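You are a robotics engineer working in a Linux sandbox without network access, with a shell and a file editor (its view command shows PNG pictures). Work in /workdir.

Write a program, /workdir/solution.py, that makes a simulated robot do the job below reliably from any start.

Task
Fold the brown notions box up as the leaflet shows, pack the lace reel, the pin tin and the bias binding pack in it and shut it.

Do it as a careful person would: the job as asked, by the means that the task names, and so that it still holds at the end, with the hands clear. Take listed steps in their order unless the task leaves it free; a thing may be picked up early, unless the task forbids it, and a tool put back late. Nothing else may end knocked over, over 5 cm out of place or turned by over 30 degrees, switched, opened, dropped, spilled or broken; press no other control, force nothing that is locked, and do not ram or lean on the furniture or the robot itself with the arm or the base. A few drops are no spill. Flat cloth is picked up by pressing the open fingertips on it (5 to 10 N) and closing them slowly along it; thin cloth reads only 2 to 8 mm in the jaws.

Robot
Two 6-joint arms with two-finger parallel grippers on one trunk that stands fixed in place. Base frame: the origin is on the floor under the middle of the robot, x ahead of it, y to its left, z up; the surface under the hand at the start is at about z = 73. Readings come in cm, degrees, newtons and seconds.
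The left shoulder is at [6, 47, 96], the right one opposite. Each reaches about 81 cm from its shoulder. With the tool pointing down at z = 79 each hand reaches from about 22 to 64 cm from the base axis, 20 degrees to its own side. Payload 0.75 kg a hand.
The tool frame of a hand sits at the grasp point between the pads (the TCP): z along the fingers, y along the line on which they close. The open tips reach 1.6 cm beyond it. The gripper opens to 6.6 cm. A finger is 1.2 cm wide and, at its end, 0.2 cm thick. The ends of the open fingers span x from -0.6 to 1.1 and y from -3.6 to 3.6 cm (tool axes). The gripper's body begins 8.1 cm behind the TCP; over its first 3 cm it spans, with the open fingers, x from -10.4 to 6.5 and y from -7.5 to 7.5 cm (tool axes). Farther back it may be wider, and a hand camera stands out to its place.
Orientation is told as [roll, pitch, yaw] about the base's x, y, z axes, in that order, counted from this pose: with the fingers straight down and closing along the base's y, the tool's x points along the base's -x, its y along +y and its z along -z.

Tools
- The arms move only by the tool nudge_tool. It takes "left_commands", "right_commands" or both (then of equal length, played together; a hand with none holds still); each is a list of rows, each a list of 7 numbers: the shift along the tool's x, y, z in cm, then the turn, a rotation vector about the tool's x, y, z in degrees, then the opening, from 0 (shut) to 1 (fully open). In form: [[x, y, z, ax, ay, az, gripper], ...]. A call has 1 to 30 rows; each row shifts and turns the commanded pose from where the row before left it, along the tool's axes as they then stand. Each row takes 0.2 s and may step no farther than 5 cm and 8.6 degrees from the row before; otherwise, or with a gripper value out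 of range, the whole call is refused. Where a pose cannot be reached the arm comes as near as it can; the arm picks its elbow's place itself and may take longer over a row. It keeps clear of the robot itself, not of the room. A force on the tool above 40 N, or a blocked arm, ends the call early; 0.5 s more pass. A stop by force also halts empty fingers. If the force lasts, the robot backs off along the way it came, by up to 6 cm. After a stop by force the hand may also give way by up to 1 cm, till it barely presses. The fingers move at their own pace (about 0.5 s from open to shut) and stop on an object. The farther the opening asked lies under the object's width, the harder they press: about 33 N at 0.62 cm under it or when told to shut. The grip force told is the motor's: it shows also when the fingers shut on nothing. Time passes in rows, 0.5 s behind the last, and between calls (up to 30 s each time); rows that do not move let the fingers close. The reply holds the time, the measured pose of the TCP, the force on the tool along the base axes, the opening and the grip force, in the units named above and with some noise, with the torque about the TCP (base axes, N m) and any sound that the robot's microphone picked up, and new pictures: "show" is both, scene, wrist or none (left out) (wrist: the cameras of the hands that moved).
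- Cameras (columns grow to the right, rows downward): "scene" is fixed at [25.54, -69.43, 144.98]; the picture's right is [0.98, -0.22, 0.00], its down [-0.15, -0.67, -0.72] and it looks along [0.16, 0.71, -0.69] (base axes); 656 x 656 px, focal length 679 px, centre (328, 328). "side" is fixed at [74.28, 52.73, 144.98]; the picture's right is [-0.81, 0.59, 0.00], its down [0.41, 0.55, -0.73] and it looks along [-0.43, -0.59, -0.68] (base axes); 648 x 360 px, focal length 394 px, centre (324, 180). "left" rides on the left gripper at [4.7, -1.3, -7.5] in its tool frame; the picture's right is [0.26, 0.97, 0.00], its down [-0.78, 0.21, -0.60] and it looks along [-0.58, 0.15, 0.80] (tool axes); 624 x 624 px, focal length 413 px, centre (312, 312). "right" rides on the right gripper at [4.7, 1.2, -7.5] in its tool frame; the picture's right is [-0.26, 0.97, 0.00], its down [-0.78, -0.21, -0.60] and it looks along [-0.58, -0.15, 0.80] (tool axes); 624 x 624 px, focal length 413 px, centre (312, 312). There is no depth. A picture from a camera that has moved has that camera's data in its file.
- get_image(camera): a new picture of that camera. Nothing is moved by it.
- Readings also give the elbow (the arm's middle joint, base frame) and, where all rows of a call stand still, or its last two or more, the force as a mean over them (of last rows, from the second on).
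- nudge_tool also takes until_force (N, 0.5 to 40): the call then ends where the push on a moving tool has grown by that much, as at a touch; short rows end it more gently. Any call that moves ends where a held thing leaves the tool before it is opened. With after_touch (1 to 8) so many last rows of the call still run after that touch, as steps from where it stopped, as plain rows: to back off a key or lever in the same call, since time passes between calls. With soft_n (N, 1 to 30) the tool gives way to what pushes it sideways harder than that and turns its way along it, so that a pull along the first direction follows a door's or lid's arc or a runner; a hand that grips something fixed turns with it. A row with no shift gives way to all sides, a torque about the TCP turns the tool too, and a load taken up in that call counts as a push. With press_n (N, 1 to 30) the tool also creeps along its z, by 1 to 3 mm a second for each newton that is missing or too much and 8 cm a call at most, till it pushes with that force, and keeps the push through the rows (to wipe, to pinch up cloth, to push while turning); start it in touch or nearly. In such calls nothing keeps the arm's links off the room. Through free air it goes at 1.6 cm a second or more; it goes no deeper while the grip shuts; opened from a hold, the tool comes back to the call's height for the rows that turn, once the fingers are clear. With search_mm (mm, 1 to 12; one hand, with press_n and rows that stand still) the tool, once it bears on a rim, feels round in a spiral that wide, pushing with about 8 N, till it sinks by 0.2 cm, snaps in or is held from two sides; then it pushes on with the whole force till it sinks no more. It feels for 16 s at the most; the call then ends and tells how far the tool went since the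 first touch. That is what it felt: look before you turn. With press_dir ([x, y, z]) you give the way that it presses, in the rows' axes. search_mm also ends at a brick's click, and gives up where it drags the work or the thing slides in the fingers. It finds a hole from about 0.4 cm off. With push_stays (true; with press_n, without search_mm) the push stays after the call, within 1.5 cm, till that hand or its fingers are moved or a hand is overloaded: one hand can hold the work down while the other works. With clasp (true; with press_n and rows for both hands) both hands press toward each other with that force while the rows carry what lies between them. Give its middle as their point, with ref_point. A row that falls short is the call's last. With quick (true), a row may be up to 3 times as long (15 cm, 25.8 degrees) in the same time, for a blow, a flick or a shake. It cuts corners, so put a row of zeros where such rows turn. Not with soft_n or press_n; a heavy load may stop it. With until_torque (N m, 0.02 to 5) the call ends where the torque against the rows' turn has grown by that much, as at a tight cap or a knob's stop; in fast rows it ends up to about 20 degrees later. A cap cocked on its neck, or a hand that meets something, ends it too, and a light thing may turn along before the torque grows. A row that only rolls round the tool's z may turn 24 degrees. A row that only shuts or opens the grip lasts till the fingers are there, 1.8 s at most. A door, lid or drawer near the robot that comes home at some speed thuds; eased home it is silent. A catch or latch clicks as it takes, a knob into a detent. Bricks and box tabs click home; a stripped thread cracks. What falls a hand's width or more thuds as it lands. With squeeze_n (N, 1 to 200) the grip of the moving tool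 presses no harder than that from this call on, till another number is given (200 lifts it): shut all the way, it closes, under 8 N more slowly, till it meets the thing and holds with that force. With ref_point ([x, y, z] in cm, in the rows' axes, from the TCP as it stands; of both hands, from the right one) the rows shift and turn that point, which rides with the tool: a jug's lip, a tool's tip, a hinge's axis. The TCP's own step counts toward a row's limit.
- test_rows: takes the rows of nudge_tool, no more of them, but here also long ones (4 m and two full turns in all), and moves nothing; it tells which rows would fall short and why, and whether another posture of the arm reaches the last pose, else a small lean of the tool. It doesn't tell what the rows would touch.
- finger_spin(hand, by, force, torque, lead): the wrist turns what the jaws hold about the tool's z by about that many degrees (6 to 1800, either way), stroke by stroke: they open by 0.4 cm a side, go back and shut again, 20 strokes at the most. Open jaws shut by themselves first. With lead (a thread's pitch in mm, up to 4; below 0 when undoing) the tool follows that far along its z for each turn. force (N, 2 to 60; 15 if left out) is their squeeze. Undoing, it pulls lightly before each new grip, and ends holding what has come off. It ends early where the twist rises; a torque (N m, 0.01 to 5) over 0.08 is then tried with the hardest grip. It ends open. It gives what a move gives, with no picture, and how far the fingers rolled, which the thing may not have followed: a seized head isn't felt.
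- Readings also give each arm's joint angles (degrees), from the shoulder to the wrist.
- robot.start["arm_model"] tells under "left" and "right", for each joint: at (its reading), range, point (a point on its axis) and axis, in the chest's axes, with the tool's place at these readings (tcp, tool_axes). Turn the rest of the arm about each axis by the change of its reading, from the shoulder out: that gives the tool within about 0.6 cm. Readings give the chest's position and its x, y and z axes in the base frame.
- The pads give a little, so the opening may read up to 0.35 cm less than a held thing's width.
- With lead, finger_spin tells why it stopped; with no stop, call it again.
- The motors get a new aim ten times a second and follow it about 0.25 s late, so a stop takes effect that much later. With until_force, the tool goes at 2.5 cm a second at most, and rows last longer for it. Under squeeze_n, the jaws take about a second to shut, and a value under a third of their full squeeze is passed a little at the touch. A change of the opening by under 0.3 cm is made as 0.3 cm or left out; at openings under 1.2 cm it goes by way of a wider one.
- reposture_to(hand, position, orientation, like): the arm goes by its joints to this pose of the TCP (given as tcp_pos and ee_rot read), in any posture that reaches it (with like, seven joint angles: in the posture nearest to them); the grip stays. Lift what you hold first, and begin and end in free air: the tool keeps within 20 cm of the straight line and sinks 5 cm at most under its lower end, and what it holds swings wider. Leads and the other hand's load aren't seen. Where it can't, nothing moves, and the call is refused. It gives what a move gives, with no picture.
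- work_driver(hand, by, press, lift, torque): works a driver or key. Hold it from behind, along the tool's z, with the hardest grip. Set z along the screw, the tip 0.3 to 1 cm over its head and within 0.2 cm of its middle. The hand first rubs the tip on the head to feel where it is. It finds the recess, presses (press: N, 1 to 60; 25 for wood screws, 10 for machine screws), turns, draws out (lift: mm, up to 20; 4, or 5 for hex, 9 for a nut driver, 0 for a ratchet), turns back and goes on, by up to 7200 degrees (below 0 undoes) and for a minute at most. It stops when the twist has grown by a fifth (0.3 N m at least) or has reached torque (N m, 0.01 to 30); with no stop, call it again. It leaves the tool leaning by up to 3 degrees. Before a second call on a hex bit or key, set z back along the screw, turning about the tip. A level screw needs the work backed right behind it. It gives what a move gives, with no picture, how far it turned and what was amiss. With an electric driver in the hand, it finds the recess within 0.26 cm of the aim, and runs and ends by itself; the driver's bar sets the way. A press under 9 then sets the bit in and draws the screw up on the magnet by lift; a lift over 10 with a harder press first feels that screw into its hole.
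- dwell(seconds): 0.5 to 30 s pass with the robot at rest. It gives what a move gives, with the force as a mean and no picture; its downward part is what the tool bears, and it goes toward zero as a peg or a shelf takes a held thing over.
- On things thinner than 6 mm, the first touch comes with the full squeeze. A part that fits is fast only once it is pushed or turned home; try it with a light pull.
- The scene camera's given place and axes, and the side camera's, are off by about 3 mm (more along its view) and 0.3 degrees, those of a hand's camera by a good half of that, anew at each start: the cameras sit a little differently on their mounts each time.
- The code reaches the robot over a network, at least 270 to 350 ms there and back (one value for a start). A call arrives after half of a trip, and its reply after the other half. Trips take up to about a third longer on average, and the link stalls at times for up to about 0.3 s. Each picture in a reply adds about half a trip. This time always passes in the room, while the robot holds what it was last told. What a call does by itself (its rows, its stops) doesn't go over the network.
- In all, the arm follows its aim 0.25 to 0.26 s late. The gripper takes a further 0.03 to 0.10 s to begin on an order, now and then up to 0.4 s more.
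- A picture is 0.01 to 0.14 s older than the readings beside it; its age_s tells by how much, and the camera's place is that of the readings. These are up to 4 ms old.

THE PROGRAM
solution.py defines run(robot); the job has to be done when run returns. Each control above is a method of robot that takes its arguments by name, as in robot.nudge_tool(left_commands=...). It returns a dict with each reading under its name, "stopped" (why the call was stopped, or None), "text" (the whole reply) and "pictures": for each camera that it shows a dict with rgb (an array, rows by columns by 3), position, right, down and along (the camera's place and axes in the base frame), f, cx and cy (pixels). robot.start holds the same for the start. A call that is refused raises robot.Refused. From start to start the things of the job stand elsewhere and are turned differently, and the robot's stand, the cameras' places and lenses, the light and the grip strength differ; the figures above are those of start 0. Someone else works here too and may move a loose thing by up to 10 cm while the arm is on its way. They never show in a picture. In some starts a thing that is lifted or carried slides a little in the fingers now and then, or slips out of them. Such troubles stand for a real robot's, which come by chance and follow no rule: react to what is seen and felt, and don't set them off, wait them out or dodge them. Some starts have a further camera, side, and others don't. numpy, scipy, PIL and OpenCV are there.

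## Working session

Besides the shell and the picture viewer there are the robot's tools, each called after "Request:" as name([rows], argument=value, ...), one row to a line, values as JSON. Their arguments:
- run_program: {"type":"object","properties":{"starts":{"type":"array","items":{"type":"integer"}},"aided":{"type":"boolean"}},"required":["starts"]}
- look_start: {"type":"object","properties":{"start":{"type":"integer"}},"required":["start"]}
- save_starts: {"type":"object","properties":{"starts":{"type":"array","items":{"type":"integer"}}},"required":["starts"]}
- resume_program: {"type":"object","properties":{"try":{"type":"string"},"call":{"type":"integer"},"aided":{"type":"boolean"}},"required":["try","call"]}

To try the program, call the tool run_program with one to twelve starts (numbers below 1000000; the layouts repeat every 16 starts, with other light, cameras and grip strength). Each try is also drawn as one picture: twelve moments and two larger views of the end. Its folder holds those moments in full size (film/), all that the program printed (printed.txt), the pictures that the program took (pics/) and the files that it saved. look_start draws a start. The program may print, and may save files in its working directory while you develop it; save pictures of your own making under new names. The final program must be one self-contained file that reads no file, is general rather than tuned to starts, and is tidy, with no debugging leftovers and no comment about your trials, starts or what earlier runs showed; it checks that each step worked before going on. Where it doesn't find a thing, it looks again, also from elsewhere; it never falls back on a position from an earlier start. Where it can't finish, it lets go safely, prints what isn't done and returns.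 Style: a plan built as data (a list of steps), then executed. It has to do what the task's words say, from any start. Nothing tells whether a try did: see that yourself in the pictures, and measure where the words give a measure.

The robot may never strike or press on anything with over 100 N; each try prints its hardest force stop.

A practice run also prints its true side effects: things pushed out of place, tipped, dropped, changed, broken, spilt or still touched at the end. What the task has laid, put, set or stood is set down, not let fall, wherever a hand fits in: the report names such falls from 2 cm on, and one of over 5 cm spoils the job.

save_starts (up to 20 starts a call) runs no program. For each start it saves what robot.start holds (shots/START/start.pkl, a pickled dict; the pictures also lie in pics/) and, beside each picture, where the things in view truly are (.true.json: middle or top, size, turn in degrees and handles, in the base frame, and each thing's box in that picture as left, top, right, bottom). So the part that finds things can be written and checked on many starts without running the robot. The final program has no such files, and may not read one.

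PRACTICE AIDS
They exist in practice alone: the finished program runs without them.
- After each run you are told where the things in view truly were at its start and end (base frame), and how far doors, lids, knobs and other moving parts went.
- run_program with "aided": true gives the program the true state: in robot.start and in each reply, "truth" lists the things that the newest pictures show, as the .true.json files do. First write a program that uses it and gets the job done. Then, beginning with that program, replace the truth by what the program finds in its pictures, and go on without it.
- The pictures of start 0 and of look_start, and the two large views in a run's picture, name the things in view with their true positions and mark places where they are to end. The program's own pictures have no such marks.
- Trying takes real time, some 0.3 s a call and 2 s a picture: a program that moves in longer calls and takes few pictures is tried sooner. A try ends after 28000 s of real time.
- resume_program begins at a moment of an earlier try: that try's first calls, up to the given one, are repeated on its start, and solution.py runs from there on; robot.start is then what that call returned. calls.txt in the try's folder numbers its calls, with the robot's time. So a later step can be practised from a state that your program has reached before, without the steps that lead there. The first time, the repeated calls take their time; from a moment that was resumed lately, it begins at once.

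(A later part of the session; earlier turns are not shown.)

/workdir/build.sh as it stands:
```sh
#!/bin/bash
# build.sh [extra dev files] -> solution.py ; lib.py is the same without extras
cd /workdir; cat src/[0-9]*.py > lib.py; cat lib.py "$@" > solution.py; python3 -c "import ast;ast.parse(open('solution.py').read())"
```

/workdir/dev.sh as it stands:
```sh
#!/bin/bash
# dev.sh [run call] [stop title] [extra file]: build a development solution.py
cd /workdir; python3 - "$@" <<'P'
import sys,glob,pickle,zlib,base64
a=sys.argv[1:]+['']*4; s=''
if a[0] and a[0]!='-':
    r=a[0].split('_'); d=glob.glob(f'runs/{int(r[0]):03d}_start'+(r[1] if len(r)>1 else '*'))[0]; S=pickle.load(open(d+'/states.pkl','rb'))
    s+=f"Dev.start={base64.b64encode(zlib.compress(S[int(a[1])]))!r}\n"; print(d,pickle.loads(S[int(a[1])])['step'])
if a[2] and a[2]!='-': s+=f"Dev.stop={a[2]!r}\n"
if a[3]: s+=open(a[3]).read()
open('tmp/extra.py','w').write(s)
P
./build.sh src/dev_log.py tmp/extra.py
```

```bash
cd /workdir && cat src/00_head.py src/10_arm.py
```

```text
"""Fold the notions box, pack the lace reel, the pin tin and the bias binding pack, and shut it.

The job is the list PLAN at the end of the file. Every step looks at the box with a hand camera,
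acts, looks again to check the result, and is repeated if the check fails.

Units are cm, degrees and newtons. The box has its own frame: u across, v from the front wall
toward the lid, z up from the middle of the floor card. Points of a panel are given as they lie in
the flat blank.
"""
import itertools
from collections import namedtuple
from contextlib import suppress
from functools import cached_property, partial

import cv2
import numpy as np
from scipy.spatial import cKDTree
from scipy.spatial.transform import Rotation


class Trouble(Exception):
    """A step did not come out as it should."""


# ---------------------------------------------------------------------------------- geometry

X, Y, UP = np.eye(3)
TABLE = 73.0


def unit(vector):
    return np.asarray(vector, float) / np.linalg.norm(vector)


def cos(angle):
    return np.cos(np.radians(angle))


def sin(angle):
    return np.sin(np.radians(angle))


def atan(y, x):
    return np.degrees(np.arctan2(y, x))


def wrap(angle):
    return (angle + 180) % 360 - 180


def turn(vector):
    """The rotation matrix of a rotation vector."""
    return cv2.Rodrigues(np.radians(np.asarray(vector, float)))[0]


def turn_of(matrix):
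    """The rotation vector of a rotation matrix."""
    return Rotation.from_matrix(matrix).as_rotvec(degrees=True)


def heading(angle):
    return np.array([cos(angle), sin(angle), 0.0])


def grid(*axes):
    """All combinations of the given values, one to a row."""
    return np.stack(np.meshgrid(*axes, indexing="ij"), -1).reshape(-1, len(axes))


def span(half, step):
    """Values from -half to half, zero among them."""
    count = int(half / step)
    return np.arange(-count, count + 1) * step


def outside(corners, points):
    """How far points lie outside the convex hull of the corners, seen from above."""
    hull = cv2.convexHull(np.float32([corner[:2] for corner in corners]))
    return -np.array([cv2.pointPolygonTest(hull, (float(point[0]), float(point[1])), True) for point in points])


# ---------------------------------------------------------------------------------- the arms

TIP = 1.6  # from the TCP to the fingertips
OPEN = 6.6
ROWS = 30  # to a call
TOOL = 19.97  # from the wrist to the TCP
UPPER_ARM = np.array([5.955, 0, 30])
FOREARM = 30.0
LOWEST = np.array([-175, -104, 20, -175, -105, -175])
HIGHEST = np.array([175, 70, 178, 175, 126, 175])
GIVE = np.array([0.87, 0.26, 0.2, 0.69, 0.33, 8.0])  # degrees that each joint yields to a N m
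ERROR_SPREAD = np.r_[[1.5] * 6, [0.2] * 3]  # of the joints' zeros and of the camera's turn on its mount
FINGERS_DOWN = np.diag([-1.0, 1.0, -1.0])
HAND_CORNERS = np.vstack([grid((-3, 3), (-7.7, 7.7), (-7.7, -10.2)), grid((6.6,), (-2.6, 2.6), (-7.4, -9.7)),
                          grid((-11.7,), (-2.3, 2.3), (-9.7, -14.2))])
BODY = 15.0, 83.0  # how far forward and up the robot's platform goes


class Aim(namedtuple("Aim", "position axes width load")):
    """A true pose for the tool, an opening, and the force and torque that the tool will meet there."""

    def shifted(self, shift):
        return self._replace(position=self.position + shift)

    def raised(self, height):
        return self.shifted(height * UP).free()

    def opened(self, width):
        return self._replace(width=width)

    def free(self):
        return self._replace(load=np.zeros(6))

    def against(self, force, point=None):
        lever = TIP * self.axes[:, 2] if point is None else point - self.position
        return self._replace(load=np.r_[force, np.cross(lever, force)])


def clears_body(aim):
    corners = aim.position + HAND_CORNERS @ aim.axes.T
    return np.linalg.norm(np.maximum(corners[:, ::2] - BODY, 0), axis=1).min() > 2.8


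def tool_axes(pointing, closing):
    pointing = unit(pointing)
    closing = unit(closing - pointing * (closing @ pointing))
    return np.column_stack([np.cross(closing, pointing), closing, pointing])


def fingertip(point, axes, width=0.0, finger=0, corner=0.0, force=(0, 0, 0)):
    """The aim that brings one fingertip (finger -1 or 1), or the middle between both, to a point."""
    position = point - axes @ [corner, finger * width / 2, TIP]
    return Aim(position, axes, width, None).against(np.asarray(force, float), point)


def low_corner(axes, down=-UP):
    """Where along the tool's x a fingertip first touches a surface that lies in the given direction."""
    return 0.6 * np.clip(axes[:, 0] @ down / 0.05, -1, 1)


class Arm:
    """Kinematics and motion of one arm. Its joints are soft and their zeros are off, so every command
    is corrected for the calibrated zeros, for gravity, for friction and for the expected load."""

    def __init__(self, link, name, side):
        self.link, self.name, self.side = link, name, side
        model = link.readings["arm_model"][name]
        self.shoulder = np.round(link.readings["chest position"], 1) + model["point"][1]
        self.signs = np.array([-side, 1, 1, -side, 1, -side])
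        self.errors, self.camera_shift = np.zeros(9), np.zeros(3)
        self.opening = min(self.width, OPEN)
        self.steady = self.stale = False
        self.adopt()

    def reading(self, name):
        return self.link.readings[f"{self.name}_{name}"]

    @property
    def width(self):
        return self.reading("width")

    def read_pose(self):
        axes = Rotation.from_euler("xyz", self.reading("ee_rot"), degrees=True).as_matrix() @ FINGERS_DOWN
        return np.array(self.reading("tcp_pos")), axes

    def adopt(self):
        """Take the present pose as the target."""
        self.target, self.command = self.joints(), self.read_pose()
        self.friction, self.load, self.drifted = np.zeros(6), np.zeros(6), True

    def chain(self, joints):
        waist = turn(UP * joints[0])
        upper = waist @ turn(Y * joints[1])
        elbow = self.shoulder + upper @ UPPER_ARM
        fore = upper @ turn(Y * joints[2])
        wrist = elbow + FOREARM * fore[:, 2]
        rolled = fore @ turn(UP * joints[3])
        tool = rolled @ turn(Y * joints[4]) @ turn(UP * joints[5])
        pivots = np.array([self.shoulder, self.shoulder, elbow, elbow, wrist, wrist])
        axes = np.array([UP, waist[:, 1], waist[:, 1], fore[:, 2], rolled[:, 1], tool[:, 2]])
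        return wrist + TOOL * tool[:, 2], tool, pivots, axes

    def forward(self, joints):
        return self.chain(joints)[:2]

    def jacobian(self, joints):
        position, _, pivots, axes = self.chain(joints)
        return np.vstack([np.cross(axes, position - pivots).T, axes.T])

    def stretch(self, aim):
        return np.linalg.norm(aim.position - TOOL * aim.axes[:, 2] - self.shoulder)

    def inverse(self, position, axes, near=None):
        """True joint angles for a pose, or None where it is out of reach."""
        wrist = position - TOOL * axes[:, 2] - self.shoulder
        upper, offset = np.linalg.norm(UPPER_ARM), atan(UPPER_ARM[0], UPPER_ARM[2])
        bend = (wrist @ wrist - upper ** 2 - FOREARM ** 2) / (2 * upper * FOREARM)
        if abs(bend) > 1:
            return None
        bend = np.degrees(np.arccos(bend))
        waist = atan(wrist[1], wrist[0])
        lift = atan(np.hypot(*wrist[:2]), wrist[2]) - atan(FOREARM * sin(bend), upper + FOREARM * cos(bend)) - offset
        rest = (turn(UP * waist) @ turn(Y * (lift + bend + offset))).T @ axes
        joints = np.array([waist, lift, bend + offset, atan(rest[1, 2], rest[0, 2]),
                           atan(np.hypot(rest[0, 2], rest[1, 2]), rest[2, 2]), atan(rest[2, 1], -rest[2, 0])])
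        flipped = wrap(joints * [1, 1, 1, 1, -1, 1] + [0, 0, 0, 180, 0, 180])
        if near is not None and np.abs(flipped - near).sum() < np.abs(joints - near).sum():
            joints = flipped
        return joints if (joints > LOWEST + 1).all() and (joints < HIGHEST - 1).all() else None

    def reaches(self, aims, stretch=57.5):
        """Whether the arm can pass through these aims with some play left in every joint."""
        path = [self.inverse(aim.position, aim.axes) for aim in aims]
        if any(joints is None for joints in path) or max(map(self.stretch, aims)) > stretch \
                or not all(map(clears_body, aims)):
            return False
        path = np.array(path)
        return bool((path[:, 3:] > [-120, 12, -170]).all() and (path[:, 3:] < [120, 120, 170]).all()
                    and (np.abs(np.diff(path, axis=0)) < 120).all())

    def joints(self):
        """The joint readings, sharpened by the finer reading of the tool's pose."""
        joints = np.array(self.reading("joint angles"), float)[[0, 1, 3, 4, 5, 6]] * self.signs
        position, axes = self.forward(joints)
        read_position, read_axes = self.read_pose()
        slope = np.vstack([self.jacobian(joints) * np.r_[[np.radians(2.5)] * 3, 1, 1, 1][:, None], np.eye(6)])
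        misfit = np.r_[2.5 * (read_position - position), turn_of(read_axes @ axes.T), np.zeros(6)]
        return joints + np.linalg.lstsq(slope, misfit, rcond=None)[0]

    def pose(self):
        """Where the tool truly is."""
        return Aim(*self.forward(self.joints() + self.errors[:6]), self.width, np.zeros(6))

    def aim(self):
        """Where the tool is meant to be."""
        return Aim(*self.forward(self.target + self.errors[:6]), self.opening, self.load)

    def solve(self, position, axes, near=None):
        joints = self.inverse(position, axes, None if near is None else near + self.errors[:6])
        if joints is None:
            raise Trouble(f"the {self.name} hand cannot reach {np.round(position)}")
        return joints - self.errors[:6]

    def ordered_pose(self):
        """The pose to command so that the arm comes to rest at its target."""
        _, tool, pivots, axes = self.chain(self.target)
        masses = ((0.8, (pivots[1] + pivots[2]) / 2), (0.7, (pivots[2] + pivots[4]) / 2),
                  (0.9, pivots[4] + 7 * tool[:, 2]))
        shoulder, elbow = (sum(np.cross(centre - pivots[joint], -0.0981 * mass * UP) @ axes[joint]
                               for mass, centre in masses[joint - 1:]) for joint in (1, 2))
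        sag = np.array([0, 0.145 * shoulder, 0.11 * elbow, 0, 0, 0])
        sticking = self.friction * [0.12, 0.35 + 0.055 * abs(shoulder), 0.3, 0.15, 0.2, 0.15]
        yielding = GIVE * (self.jacobian(self.target).T @ self.load) / 100
        return self.forward(self.target - sag + sticking - yielding)

    def advance(self, joints, opening, load):
        if not self.steady:
            self.friction = np.clip(self.friction + (joints - self.target) / 0.12, -1, 1)
        self.target, self.opening, self.load = joints, opening, load
        return (*self.ordered_pose(), opening)

    def row_to(self, position, axes, opening):
        """The row that takes the command to a pose, or as far toward it as a row may go."""
        old_position, old_axes = self.command
        shift, spin = old_axes.T @ (position - old_position), turn_of(old_axes.T @ axes)
        share = 1 / max(1, np.linalg.norm(shift) / 4.9, np.linalg.norm(spin) / 8.5)
        self.command = old_position + old_axes @ shift * share, old_axes @ turn(spin * share)
        return [*map(float, np.r_[shift, spin] * share), float(np.clip(opening / OPEN, 0, 1))]

    def rows_needed(self, aim, step, spin):
        start = self.aim()
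        return max(1, np.linalg.norm(aim.position - start.position) / step,
                   np.linalg.norm(turn_of(start.axes.T @ aim.axes)) / spin,
                   np.linalg.norm((aim.load - start.load)[:3]) / 5)

    def glide(self, aim, count):
        """Commands for a straight move to an aim."""
        start = self.aim()
        spin = turn_of(start.axes.T @ aim.axes)
        return [self.advance(self.solve(start.position + share * (aim.position - start.position),
                                        start.axes @ turn(share * spin), self.target),
                             aim.width, start.load + share * (aim.load - start.load))
                for share in np.arange(1, count + 1) / count]

    def go(self, *aims, **options):
        return self.link.move({self: aims}, **options)

    def press(self, force, *aims, way=-UP, push_stays=True, **options):
        """Go through the aims while the tool bears with a force."""
        direction = [float(x) for x in aims[len(aims) // 2].axes.T @ way]
        self.drifted = True
        return self.go(*aims, press_n=float(force), press_dir=direction, push_stays=push_stays, **options)

    def home_in(self, aim):
        """Go to an aim and make up for what the readings show to be missing sideways. Gives that correction."""
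        shift = np.zeros(3)
        for _ in range(4):
            self.go(*[aim.shifted(shift)] * 2, step=1)
            miss = (aim.position - self.pose().position) * [1, 1, 0]
            if np.linalg.norm(miss) < 0.12:
                break
            shift = shift + 0.8 * miss
        return shift

    def brace(self, way):
        """From now on, allow for the joints' friction as for a motion in this direction."""
        self.friction, self.steady = np.sign(np.linalg.solve(self.jacobian(self.target), np.r_[way, 0, 0, 0])), True
        self.friction[[0, 3, 5]] = 0

    def settle(self):
        """Set the command afresh, in free air, after it has crept or been reset."""
        self.steady, self.load, self.friction = False, np.zeros(6), np.sign(self.target - self.joints())
        position, axes = self.ordered_pose()
        angles = Rotation.from_matrix(axes @ FINGERS_DOWN).as_euler("xyz", degrees=True)
        self.link.call("reposture_to", hand=self.name, position=position.tolist(), orientation=angles.tolist(),
                       like=np.insert(self.target * self.signs, 2, 0).tolist())
        self.command, self.drifted = (position, axes), False

    def rise(self, height):
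        """Lift the fingertips straight up to a height."""
        aim = self.aim()
        self.steady = False
        lift = height - (aim.position + TIP * aim.axes[:, 2])[2]
        if lift > 0.3:
            self.go(aim.free(), self.within_reach(aim.raised(lift)), step=3)
        if self.drifted:
            self.settle()

    def within_reach(self, aim):
        """The aim, drawn in toward the shoulder as far as the arm needs."""
        inward = unit((self.shoulder - aim.position) * [1, 1, 0])
        while self.stretch(aim) > 59.3 and (self.shoulder - aim.position) @ inward > 10:
            aim = aim.shifted(0.5 * inward)
        return aim

    def travel(self, aim, height=82.0, **options):
        """Rise, swing over by the joints with the fingertips above a height, and come down to the aim."""
        self.rise(height)
        above = self.within_reach(aim.raised(max(0, height - (aim.position + TIP * aim.axes[:, 2])[2])))
        start, goal = self.target, self.solve(above.position, above.axes)
        count = int(max(self.rows_needed(above, 4, 7), np.abs(goal - start).max() / 6)) + 1
        path = []
        for share in np.arange(1, count + 1) / count:
            position, axes = self.forward(start + share * (goal - start) + self.errors[:6])
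            lack = max(0, height - (position + TIP * axes[:, 2])[2])
            path.append(self.within_reach(Aim(position + lack * UP, axes, aim.width, np.zeros(6))))
        if np.linalg.norm(above.position - aim.position) > 0.01:
            path.append(aim.free())
        self.go(*path, step=4.5, spin=8, **options)

    def picture(self):
        return View(self.link.call("get_image", camera=self.name)["pictures"][self.name], self)


class Link:
    """The robot with its two arms and its latest readings."""

    def __init__(self, robot):
        self.robot, self.readings, self.sounds = robot, dict(robot.start), ""
        self.arms = [Arm(self, "left", 1), Arm(self, "right", -1)]

    def call(self, control, **arguments):
        try:
            reply = getattr(self.robot, control)(**arguments)
        except self.robot.Refused as refusal:
            for arm in self.arms:
                arm.drifted = True
            raise Trouble(f"{control} was refused: {refusal}") from refusal
        self.readings.update(reply)
        self.sounds += reply.get("heard") or ""
        return reply

    def fixed_views(self):
        names = [name for name in self.robot.start["pictures"] if name not in ("left", "right")]
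        return [View(self.call("get_image", camera=name)["pictures"][name]) for name in names]

    def move(self, ways, step=2.5, spin=5.0, **options):
        """Take one or both arms through their aims, in step with each other."""
        commands = {arm: [] for arm in ways}
        try:
            for index in range(max(map(len, ways.values()))):
                aims = {arm: way[min(index, len(way) - 1)] for arm, way in ways.items()}
                count = int(np.ceil(max(arm.rows_needed(aim, step, spin) for arm, aim in aims.items()) - 1e-3))
                for arm, aim in aims.items():
                    commands[arm] += arm.glide(aim, count)
        except Trouble:
            for arm in ways:
                arm.target, arm.load, arm.drifted = arm.joints(), np.zeros(6), True
            raise
        done, total = 0, len(next(iter(commands.values())))
        while done < total:
            self.restore([arm for arm in self.arms if arm not in ways])
            reply = self.call("nudge_tool", **options, **{
                f"{arm.name}_commands": [arm.row_to(*command) for command in planned[done:done + ROWS]]
                for arm, planned in commands.items()})
            stopped = reply["stopped"] or ""
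            if stopped:
                for arm in self.arms:
                    arm.command, arm.drifted, arm.stale = arm.read_pose(), True, arm not in ways
            if "left the tool" in stopped:
                done += int(stopped.split("row ")[1].split()[0])
            elif stopped or "out of reach" in reply["text"]:
                for arm in ways:
                    arm.adopt()
                raise Trouble(stopped or "an arm fell short of its aim")
            else:
                done += ROWS

    def restore(self, arms):
        """A stop resets both commands; give an idle arm its own back, so that it goes on holding."""
        for arm in arms:
            if arm.stale:
                arm.stale = False
                command = (*arm.ordered_pose(), arm.opening)
                self.call("nudge_tool", **{f"{arm.name}_commands": [arm.row_to(*command) for _ in range(2)]})
```

```bash
cd /workdir && cat src/20_box.py src/50_job.py src/90_plan.py
```

```text
# ---------------------------------------------------------------------------------- the box

SKIN = 0.15  # half the thickness of the card
TABS = 3.1, 6.4  # where the inner wall's tabs and the floor's slots begin and end, to either side

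Panel = namedtuple("Panel", "parent hinge outward length outline")


def blank_panels():
    """The panels of the blank. Each outline runs anticlockwise and begins with the hinge."""
    middle = {
        "floor": (None, 0, 0, [(8.65, -6.9), (8.65, 6.9)]),
        "front wall": ("floor", -6.9, -1, [(8.74, -6.9), (8.74, -11.7)]),
        "wall top": ("front wall", -11.7, -1, [(8.37, -11.7), (8.37, -12.41)]),
        "inner wall": ("wall top", -12.41, -1, [(8.33, -12.41), (8.12, -17.0)]),
        "back wall": ("floor", 6.9, 1, [(8.65, 6.9), (8.65, 11.7)]),
        "lid": ("back wall", 11.7, 1, [(8.2, 11.7), (8.2, 24.5)]),
        "flap": ("lid", 24.5, 1, [(7.7, 24.5), (6.6, 28.45)]),
    }
    paired = {
        "side": ("floor", (8.65, 0), (1, 0), 4.8, [(8.65, 6.57), (8.65, -6.57), (13.45, -6.57), (13.45, 6.57)]),
        "front ear": ("side", (8.65, -6.57), (0, -1), 6.0,
                      [(13.28, -6.57), (8.95, -6.57), (8.95, -12.55), (12.28, -12.55), (13.28, -10.5)]),
        "back ear": ("side", (8.65, 6.57), (0, 1), 5.4,
                     [(8.95, 6.57), (13.28, 6.57), (13.28, 10.1), (12.28, 12.0), (8.95, 12.0)]),
        "wing": ("lid", (8.2, 19.3), (1, 0), 4.0,
                 [(8.2, 23.7), (8.2, 12.1), (9.3, 12.5), (10.4, 13.4), (11.4, 14.8), (12.2, 16.5), (12.2, 22.2)]),
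    }
    panels = {}
    for name, (parent, v, way, (near, far)) in middle.items():
        outline = np.array([(-near[0], near[1]), near, far, (-far[0], far[1])])
        if way < 0:
            outline = outline * [-1, 1]
        panels[name] = Panel(parent, v * Y, way * Y, abs(far[1] - near[1]), outline)
    for (name, (parent, hinge, outward, length, outline)), (word, way) in itertools.product(
            paired.items(), (("left", -1), ("right", 1))):
        outline = np.array(outline) * [way, 1]
        if way < 0:
            outline = np.roll(outline[::-1], 2, 0)
        panels[f"{word} {name}"] = Panel(parent if parent in middle else f"{word} {parent}",
                                         np.array([way * hinge[0], hinge[1], 0]),
                                         np.array([way * outward[0], outward[1], 0]), length, outline)
    return panels


PANELS = blank_panels()
NAMES = list(PANELS)


class Box:
    """The place of the box (x, y, yaw) and the angle of each crease, 0 when flat."""

    def __init__(self, place, angles=None):
        self.place = np.array(place, float)
        self.angles = {name: 0.0 for name in PANELS} | (angles or {})
        self.frames = {}

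    def __getitem__(self, name):
        return self.angles[name]

    def bent(self, angles):
        return Box(self.place, self.angles | angles)

    def moved(self, place):
        return Box(place, self.angles)

    def frame(self, name="floor"):
        """The rotation and shift that take points of the flat blank to where this panel has them."""
        if name not in self.frames:
            parent, hinge, outward, _, _ = PANELS[name]
            if parent is None:
                self.frames[name] = turn(UP * self.place[2]), np.array([*self.place[:2], TABLE + SKIN])
            else:
                axes, origin = self.frame(parent)
                fold = turn(np.array([outward[1], -outward[0], 0]) * self.angles[name])
                self.frames[name] = axes @ fold, origin + axes @ (hinge - fold @ hinge)
        return self.frames[name]

    def point(self, name, u, v, z=0.0):
        axes, origin = self.frame(name)
        return origin + axes @ [u, v, z]

    def outside(self, name, distance, gap=0.0, along=0.0):
        """The point on a panel's outer face at a distance from its hinge, or a gap off that face."""
        _, hinge, outward, _, _ = PANELS[name]
        return self.point(name, *(hinge + distance * outward + along * np.cross(outward, UP) - (SKIN + gap) * UP))

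    def normal(self, name):
        """The way that a panel moves when it is folded further."""
        return self.frame(name)[0][:, 2]

    def hinge(self, name):
        """The middle of a panel's hinge, and the way that the panel points when it is unfolded."""
        parent, hinge, outward, _, _ = PANELS[name]
        return self.point(parent, *hinge), self.frame(parent)[0] @ outward

    @property
    def across(self):
        return heading(self.place[2])

    @property
    def backward(self):
        return heading(self.place[2] + 90)

    def footprint(self):
        """The corners of all panels, seen from above."""
        return np.array([self.point(name, *corner)[:2] for name in PANELS for corner in PANELS[name].outline])


def edge_samples(spacing=0.4):
    """Points along all edges of the card: the panel, the point, the edge's outward normal, and the panel
    whose crease runs there (the floor's number for a free edge)."""
    rows = []
    for number, (name, panel) in enumerate(PANELS.items()):
        for index, (start, end) in enumerate(zip(panel.outline, np.roll(panel.outline, -1, 0))):
            length, way = np.linalg.norm(end - start), unit(end - start)
            for distance in np.arange(0.3, length - 0.25, spacing):
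                point, normal = np.r_[start + distance * way, 0], np.array([way[1], -way[0], 0])
                joined = [k for k, child in enumerate(PANELS.values())
                          if child.parent == name and child.outward @ normal > 0.99]
                crease = number if index == 0 and panel.parent else joined[0] if joined else 0
                if name == "inner wall" and normal[1] < -0.99 and TABS[0] < abs(point[0]) < TABS[1]:
                    point += 0.27 * normal
                rows.append((number, point, normal, crease))
    for way, u, (v, facing) in itertools.product((-1, 1), np.arange(*TABS, spacing), ((-6.0, -1), (-6.45, 1))):
        rows.append((0, np.array([way * u, v, 0]), facing * Y, 0))
    return [np.array(column) for column in zip(*rows)]


EDGE_PANEL, EDGE_POINT, EDGE_NORMAL, EDGE_CREASE = edge_samples()


# ---------------------------------------------------------------------------------- looking

SIGHT = unit([-0.4, 0, 0.92])  # the clearest line of sight of a hand camera, in tool axes
EYE = np.array([4.7, 0, -7.5])
HIGH = 92.0  # a height that clears the raised lid

# roll of the tool, lean along the arm, lean across it, distance of the camera
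CALIBRATION_VIEWS = [(0, 0, 0, 30), (75, 10, 0, 24), (40, -10, -15, 24), (0, 15, -28, 27),
                     (0, 25, 0, 29), (0, 12, 28, 27), (-75, 10, 0, 24), (-125, 20, 0, 27)]
SURVEY_SPOTS = [(46, 32), (60, 30), (36, 42), (54, 46), (36, 22), (62, 14)]


class Job:
    """What is known of the box and the goods, and which hand has which part."""

    def __init__(self, robot):
        self.link = Link(robot)
        self.arms = self.link.arms
        self.box = None
        self.calibrated = False
        self.troubled = False  # whether the last attempt at a step was broken off
        self.traction = 1.0  # how much of the fingers' motion the blank followed when it was last slid
        self.goods = {}  # where each thing lies on the table
        self.packed = {}  # where each thing lies in the box
        self.placed = set()  # the things that were set down in the box, not dropped into it
        self.grasp = None  # the thing that is being carried
        self.table = None  # the points of the table top with nothing on them but the box and the goods
        self.holding = {}  # the arms that hold the box, and how
        self.creased = set()  # the panels that have been bent as far as they need

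    @property
    def clicks(self):
        return self.link.sounds.count("click")

    @property
    def way(self):
        """1 if the lid lies toward the robot's left, else -1."""
        return 1 if self.box.backward[1] > 0 else -1

    @property
    def front(self):
        """The arm on the side of the front wall."""
        return self.arms[self.way > 0]

    @property
    def back(self):
        return self.arms[self.way < 0]

    def named(self, name):
        """The name of a panel that is given as near or far, seen from the robot."""
        near, far = ("left", "right")[::self.way]
        return name.replace("near", near).replace("far", far)

    def other(self, arm):
        return self.arms[arm.side > 0]

    def station(self, spot):
        """The place of a box for a spot (x, y, yaw) that is given as for a lid toward the robot's left."""
        return np.array([spot[0], self.way * spot[1], 90 + self.way * (spot[2] - 90)])

    def on_table(self, points):
        return cKDTree(self.table).query(np.asarray(points)[:, :2])[0] < 0.75

    @property
    def front_station(self):
        """Where the blank is best worked on, as far as the table leaves room beyond its front end."""
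        for y in (-14, -13, -12, -11):
            box = Box(self.station((38.3, y, 0)))
            if self.on_table([box.point("floor", u, v) for u, v in grid(span(4, 1), range(-20, -14))]).mean() > 0.97:
                break
        return box.place


def bearing(arm, point):
    return atan(point[1] - arm.shoulder[1], point[0] - arm.shoulder[0])


def leaning(direction, lean):
    """Tool axes with the fingers leaning in a direction and the jaws level."""
    return tool_axes(heading(direction) * sin(lean) - UP * cos(lean), heading(direction + 90))


def arm_axes(arm, point, lean=0.0, sideways=0.0, roll=0.0):
    """Tool axes that lean away from the shoulder, and sideways, on the way to a point."""
    direction = bearing(arm, point)
    return turn(heading(direction) * sideways * arm.side) @ leaning(direction, lean) @ turn(UP * roll * arm.side)


def looking_at(arm, point, axes, distance):
    """The aim from which the open hand's camera sees a point, or as near to it as the arm reaches."""
    aim = Aim(point - axes @ (EYE + distance * SIGHT), axes, OPEN, np.zeros(6))
    inward = unit((arm.shoulder - point) * [1, 1, 0])
    while arm.stretch(aim) > 57:
        aim = aim.shifted(inward)
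    return aim


def least_lean(arm, plan, leans=range(0, 50, 5), stretch=56.5):
    """The first lean for which the arm reaches all the aims of a plan."""
    for lean in leans:
        if arm.reaches(plan(lean), stretch):
            return lean
    raise Trouble(f"the work is out of the {arm.name} hand's reach")


def rest(job, *arms):
    """Take the given hands, unless they hold the box, up and out of the way."""
    for arm in arms:
        aim = Aim(np.array([30, 33 * arm.side, 99.0]), FINGERS_DOWN, OPEN, np.zeros(6))
        if arm not in job.holding and arm.rows_needed(aim, 0.5, 2) > 1:
            arm.travel(aim, HIGH)


def each_of(names, *angles):
    return [dict(zip(names, values)) for values in angles]


def fits(box, views):
    gain, counted = box_agreement(box, views)
    return counted > 25 and gain > 0.55 * counted


def see(job, views, *names, swing=35):
    """Bring the place of the box, and the angles of the named creases, up to date."""
    def follow(box):
        box = search_place(box, views, box.place + grid(span(1.6, 0.4), span(1.6, 0.4), span(6, 1.5)), 0.3)
        for name in names * min(2, len(names)):
            expected = job.box[name]
            box = search_angle(box, views, name, max(-18 * ("ear" in name), expected - swing), min(expected + swing, 112))
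        return fit_box(box, views, loose=names)

    box = follow(job.box)
    if not fits(box, views):
        wide = views + job.link.fixed_views()
        box = search_place(job.box, wide, job.box.place + grid(span(13, 1), span(13, 1), span(45, 5)), 0.9)
        box = follow(box)
    job.box = box
    return fits(box, views)


def look(job, arm, point, *names, axes=None, distance=21.0, height=82.0, swing=35, guesses=()):
    """Look at a point of the box, and from farther off if what is seen there does not fit. Gives the view.
    Guesses are sets of angles, for when the creases may have ended in quite different ways."""
    for farther, roll in ((0, 0), (8, 25), (12, -25)):
        tool = arm_axes(arm, point) if axes is None else axes
        arm.travel(looking_at(arm, point, tool @ turn(UP * roll), distance + farther), height)
        view = arm.picture()
        job.box = max(map(job.box.bent, guesses), default=job.box,
                      key=lambda box: box_agreement(fit_box(box, [view], bend=0), [view]) @ [1, -0.4])
        if see(job, [view], *names, swing=swing):
            return view
    raise Trouble("the box is not seen as expected")


def calibrate(job):
    """Find the blank, look at it from several sides with each hand, and learn the arms' errors."""
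    rest(job, *job.arms)
    fixed = job.link.fixed_views()
    box, views = find_blank(fixed), []
    for arm in job.arms:
        spot = min((box.point("floor", 0, v) for v in (-6, 17)), key=lambda p: np.linalg.norm(p - arm.shoulder))
        spot[0] = min(spot[0], 44)
        for roll, lean, sideways, distance in CALIBRATION_VIEWS:
            aim = looking_at(arm, spot, arm_axes(arm, spot, lean, sideways, roll), distance)
            if arm.reaches([aim]):
                arm.travel(aim)
                views.append(arm.picture())
        rest(job, arm)
    job.box = fit_calibration(box, job.arms, views)
    job.calibrated = sum(fits(job.box, [view]) for view in views) >= len(views) - 1


def survey(job):
    """Look over the table until all goods that are not packed have been found, and note where it is bare."""
    views, job.goods = [], {}
    rest(job, *job.arms)
    for number, (x, y) in enumerate(SURVEY_SPOTS):
        for arm in job.arms:
            if arm not in job.holding:
                spot = np.array([x, y * arm.side, TABLE])
                arm.travel(looking_at(arm, spot, arm_axes(arm, spot), 34), HIGH)
                views.append(arm.picture())
        fresh = views[-len(job.arms):] + (job.link.fixed_views() if number == 1 else [])
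        for name, view in itertools.product(GOODS, fresh):
            if name not in job.goods and name not in job.packed:
                place = spot_good(GOODS[name], view)
                if place is not None:
                    job.goods[name] = place
        views += fresh[len(job.arms):]
        if number and len(job.goods) + len(job.packed) == len(GOODS):
            break
    if job.table is None or not job.holding:
        points = grid(np.arange(20, 76.0), np.arange(-60, 61.0), [TABLE])
        free = bare_table(views, points) | (outside(job.box.footprint(), points) < 1.5) & (points[:, 0] > 29)
        for name, place in job.goods.items():
            free |= np.linalg.norm(points[:, :2] - place[:2], axis=1) < radius(GOODS[name]) + 2
        job.table = points[free, :2]
    rest(job, *job.arms)


# ---------------------------------------------------------------------------------- the plan

# A step is tried until its check holds. One that is not vital only prepares the way for later steps.
Step = namedtuple("Step", "title action done tries vital", defaults=[True])


def for_each(names, title, action, done, *more):
    def bound(function, name):
        return lambda job: function(job, job.named(name))

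    return [Step(title.format(name), bound(action, name), bound(done, name), *more) for name in names]


def stands(least):
    return lambda job, name: job.box[name] >= least


PLAN = [
    Step("find the blank", calibrate, lambda job: job.calibrated, 3),
    Step("find the goods", survey, lambda job: len(job.goods) == len(GOODS), 2, False),
    *for_each(GOODS, "get the {} out of the way", move_aside, lambda job, name: not in_the_way(job, name), 4, False),
    Step("lay the blank ready", slide_blank, lambda job: stands_at(job, job.front_station), 7, False),
    *for_each(("near side", "far side"), "fold the {} up", raise_side, stands(78), 15),
    *for_each(("near front ear", "far front ear", "near back ear", "far back ear"),
              "fold the {} in", fold_ear, stands(72), 3),
    Step("lift the inner wall", lift_inner_wall, lambda job: job.box["inner wall"] >= 22, 7),
    Step("fold the front wall up", raise_front_wall, lambda job: job.box["front wall"] > 30, 3),
    Step("crease the wall top", crease_wall_top, lambda job: job.box["wall top"] > 20, 2, False),
    Step("roll the inner wall over", roll_inner_wall, lambda job: job.box["front wall"] > 78, 5),
    Step("lock the tabs", lock_tabs, lambda job: job.clicks and job.front not in job.holding, 4),
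    Step("press the tabs home", seat_tabs, lambda job: "wall top" in job.creased, 2, False),
    *for_each(("far back ear", "near back ear"), "set the {} square", square_ear,
              lambda job, name: name in job.creased and job.box[name] >= 85, 3),
    Step("fold the back wall up", raise_back_wall, lambda job: job.box["back wall"] > 30, 3),
    *for_each(("far wing", "near wing"), "crease the {}", fold_wing, stands(84), 7),
    Step("crease the flap", fold_flap, lambda job: job.box["flap"] > 38, 3),
    Step("stand the box ready for packing", stand_box, is_ready, 3),
    *for_each(GOODS, "pack the {}", pack, is_packed, 7),
    Step("shut the lid", shut_lid, is_shut, 4),
]


def back_off(job):
    """Free every hand that does not hold the box, and lift it clear."""
    put_back(job)
    for arm in job.arms:
        if arm not in job.holding:
            with suppress(Trouble):
                aim, arm.steady = arm.aim().free(), False
                widths = np.linspace(arm.width, OPEN, 6) if arm.width > 0.1 else [0]
                arm.go(*map(aim.opened, widths), aim.opened(widths[-1]).shifted(-3 * aim.axes[:, 2]), squeeze_n=200)
            with suppress(Trouble):
                arm.rise(HIGH)


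def carry_out(job, step):
    for _ in range(step.tries):
        if step.done(job):
            return True
        try:
            step.action(job)
            job.troubled = False
        except Trouble as trouble:
            job.troubled = True
            print(f"{step.title}: {trouble}")
            back_off(job)
    return step.done(job)


def execute(job, plan):
    for number, step in enumerate(plan):
        if not carry_out(job, step) and step.vital:
            print("Not done: " + "; ".join(step.title for step in plan[number:] if step.vital))
            break
    else:
        print("The box is folded, packed and shut.")
    job.holding.clear()
    back_off(job)
    with suppress(Trouble):
        rest(job, *job.arms)


def run(robot):
    execute(Job(robot), PLAN)
```

```bash
cd /workdir && (python3 -m dev.dry 0 1 2 3 4 5 6 7 > tmp/dryA.txt 2>&1 & python3 -m dev.dry 8 9 10 11 12 13 14 15 > tmp/dryB.txt 2>&1; wait); tail -n 30 tmp/dryA.txt tmp/dryB.txt; cat src/dev_log.py
```

```text
==> tmp/dryA.txt <==
0 lace [40. 34.] clear 3.4; pin  [ 43. -37.] clear 2.5; bias [50. 35.] clear 3.1; The box is folded, packed and shut.
   t=918 
1 The box is folded, packed and shut.
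   t=856 
2 pin  [ 53. -32.] clear 3.0; bias [41. 35.] clear 3.1; The box is folded, packed and shut.
   t=893 
3 pin  [ 52. -33.] clear 2.9; The box is folded, packed and shut.
   t=875 
4 bias [60. 30.] clear 3.1; The box is folded, packed and shut.
   t=873 
5 lace [63. 28.] clear 5.2; pin  [ 35. -38.] clear 3.1; bias [41. 35.] clear 3.1; The box is folded, packed and shut.
   t=927 
6 lace [57. 22.] clear 2.8; bias [63. 51.] clear 24.4; The box is folded, packed and shut.
   t=904 
7 The box is folded, packed and shut.
   t=858 

==> tmp/dryB.txt <==
8 pin  [ 50. -35.] clear 2.9; bias [44. 35.] clear 3.1; The box is folded, packed and shut.
   t=893 
9 pin  [ 35. -38.] clear 3.1; bias [35. 37.] clear 5.1; The box is folded, packed and shut.
   t=894 
10 The box is folded, packed and shut.
   t=855 
11 pin  [ 57. -24.] clear 2.5; The box is folded, packed and shut.
   t=878 
12 pin  [ 43. -37.] clear 2.5; bias [38. 35.] clear 3.1; The box is folded, packed and shut.
   t=898 
13 pin  [ 35. -38.] clear 3.1; bias [50. 35.] clear 3.1; The box is folded, packed and shut.
   t=904 
14 pin  [ 35. -38.] clear 3.1; The box is folded, packed and shut.
   t=871 
15 lace [58. 24.] clear 3.1; pin  [ 43. -37.] clear 2.5; The box is folded, packed and shut.
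   t=893 


# ---- development only
import pickle, time, sys, base64, zlib, traceback
np.set_printoptions(precision=2, suppress=True, linewidth=220)
SHORT={'left side':'LS','right side':'RS','left front ear':'LF','right front ear':'RF','left back ear':'LB','right back ear':'RB','front wall':'FW','wall top':'WT','inner wall':'IW','back wall':'BW','lid':'LID','left wing':'LW','right wing':'RW','flap':'FL'}
class Dev: loud=False; n=0; truth={}; log=None; tag=''; now={}; job=None; states={}; last={}; gauge=None; watch=None; low=9; keys='FW WT IW RF LF RS LS'; step=0; start=None; stop=None; seen={}
_print=print
def print(*a,**k):
    with open('log.txt','a') as f: _print(*a,**k,file=f)
    if Dev.loud or (a and str(a[0]).startswith(('Not done','The box is','stop at'))): _print(*[str(x)[:400 if Dev.loud else 90] for x in a],**k)
_call=Link.call
def call(self,control,**kw):
    Dev.n+=1
    try: r=_call(self,control,**kw)
    except Trouble: Dev.n-=1; raise
    if control!='get_image' and Dev.job:
        with open('trace.txt','a') as f:
            for a in self.arms:
                if f'{a.name}_commands' in kw or kw.get('hand')==a.name:
                    P,A=a.pose(),a.aim(); f.write(f"{Dev.n} {Dev.tag[:14]} {a.name[0]} rows={len(kw.get(a.name+'_commands',[]))} pn={kw.get('press_n','')} tip={(P.position+TIP*P.axes[:,2]).round(2)} off={(P.position-A.position).round(2)} rot={turn_of(P.axes@A.axes.T).round(1)} F={np.array(a.reading('ft_force')).round(0)} w={a.width} g={a.reading('gripper_force')} {(r['stopped'] or '')[:40]} {r.get('heard') or ''}\n")
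    ex=[l for l in r['text'].split('\n') if l.startswith(('stopped','heard')) or 'out of reach' in l] if control!='test_rows' else []
    ex=[e[:110] for e in ex if 'left the tool' not in e or Dev.tag.startswith(('get','pack'))]
    if ex: print(f'   #{Dev.n}',*ex)
    if r.get('pictures'):
        t=r.get('truth') or []
        t=t.get('things',t) if isinstance(t,dict) else t
        Dev.now={x['name'].replace('brown notions box','').strip().replace('lid flap','flap').replace('lid wing','wing') or 'box':x for x in t if x['name']!='lid'}; Dev.truth.update(Dev.now); Dev.seen.update(Dev.now)
        if Dev.log is None: Dev.log=open('log.pkl','wb')
        j=Dev.job
        pickle.dump(dict(n=Dev.n,tag=Dev.tag,rd={k:v for k,v in self.readings.items() if k not in('pictures','truth','text')},pics={k:{a:b for a,b in p.items() if a!='rgb'} for k,p in r['pictures'].items()},truth=Dev.now,errors=[a.errors for a in self.arms],shift=[a.camera_shift for a in self.arms],box=(j.box.place,j.box.angles) if j and j.box else None),Dev.log); Dev.log.flush()
    if control=='nudge_tool' and Dev.watch and Dev.tag.startswith(Dev.watch):
        A=[a for a in self.arms if f'{a.name}_commands' in kw]; b=Dev.job.box; ax,o=b.frame(); t=''
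        for a in A:
            p,R,w,_=a.pose(); T=[ax.T@(p+R@[0,f*w/2,TIP]-o) for f in(-1,1)]
            if T[0][2]<Dev.low and Dev.job.holding.get(a) not in('flap','lid'): t+=f" {a.name[0]} {T[0].round(1)}{T[1].round(1) if w>.6 else ''} F={np.array(a.reading('ft_force')).round(0)} g={a.reading('gripper_force'):.0f}"
        if t: show(Dev.job,t,Dev.keys)
    return r
Link.call=call
def compare(job,tag=''):
    b=job.box; T=Dev.seen; Dev.seen={}; d=''
    if b is None: return
    if 'box' in T:
        d=b.place-[*T['box']['centre'][:2],T['box']['yaw']]; d[2]=(d[2]+90)%180-90; d=d.round(1)
    o=[]
    for k,s in SHORT.items():
        t=T[k].get('now') if k in T else None; bad=t is not None and abs(t-b[k])>3.5
        if bad or abs(b[k]-Dev.last.get(k,0))>3: o.append(f'{s}={b[k]:.0f}'+(f'/{t:.0f}' if t is not None else '')+'!'*int(bad)); Dev.last[k]=b[k]
    print(f"{tag} #{Dev.n} t={job.link.readings['time_s']:.0f}",b.place.round(1),d,*o)
def peek(job,cam,tag=''):
    job.link.call('get_image',camera=cam); print('   peek',tag,Dev.n,*(f"{s}={Dev.now[k]['now']:.0f}" for k,s in SHORT.items() if k in Dev.now and abs(Dev.now[k]['now']-job.box[k])>2.5),Dev.now.get('box',{}).get('centre'),Dev.now.get('box',{}).get('yaw'))
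def snapshot(job):
    A=[{k:v for k,v in a.__dict__.items() if k!='link'} for a in job.arms]
    J={k:v for k,v in job.__dict__.items() if k not in('link','arms','holding','box','grasp')}
    return dict(sounds=job.link.sounds,n=Dev.n,step=Dev.tag,arms=A,job=J,box=job.box and (job.box.place,job.box.angles),holding={a.name:v for a,v in job.holding.items()},model={k:job.link.readings[k] for k in('arm_model','chest position')},cams=list(job.link.robot.start['pictures']))
class Stop(Exception): pass
_carry=carry_out
def carry_out(job,step):
    if Dev.stop and step.title.startswith(Dev.stop): raise Stop
    def act(job):
        Dev.tag=step.title; Dev.states[Dev.n]=pickle.dumps(snapshot(job)); pickle.dump(Dev.states,open('states.pkl','wb')); n=Dev.n
        try: step.action(job)
        finally: compare(job,f'{n}:{step.title[:26]}')
    return _carry(job,step._replace(action=act))
class Resumed:
    def __init__(s,r,S): s._r=r; s.start={**r.start,**S['model'],'pictures':dict.fromkeys(S['cams'])}
    def __getattr__(s,k): return getattr(s._r,k)
def make_job(robot):
    if not Dev.start: job=Dev.job=Job(robot); return job,0
    S=pickle.loads(zlib.decompress(base64.b64decode(Dev.start))); job=Dev.job=Job(Resumed(robot,S)); Dev.n=S['n']
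    for a,d in zip(job.arms,S['arms']): a.__dict__.update(d)
    S['job'].pop('clicks',0); job.link.sounds=S.get('sounds',''); job.__dict__.update(S['job']); job.packed=dict(job.packed); job.box=S['box'] and Box(*S['box']); job.holding={a:S['holding'][a.name].replace('front wall','far end') for a in job.arms if a.name in S['holding']}
    if job.box: Dev.last=dict(job.box.angles)
    S['step']=Dev.step or S['step']
    return job,[s.title.startswith(S['step']) for s in PLAN].index(True)
def run(robot):
    job,first=make_job(robot)
    try: execute(job,PLAN[first:])
    except Stop: Dev.states[Dev.n]=pickle.dumps(dict(snapshot(job),step=[s.title for s in PLAN if s.title.startswith(Dev.stop or Dev.tag)][0])); pickle.dump(Dev.states,open('states.pkl','wb')); print('stop at',Dev.n)
def show(job,tag='',keys='FW WT IW RF LF RS LS BW LID',cam='scene'):
    job.link.call('get_image',camera=cam); N={SHORT[k]:v for k,v in Dev.now.items() if k in SHORT}; b=Dev.now.get('box',{})
    print(' ',Dev.n,*(f"{s}={N[s]['now']:.1f}" for s in keys.split() if s in N),*b.get('centre',()),tag)
```

```bash
cd /workdir && ./dev.sh - - -
```

```text
(no output)
```

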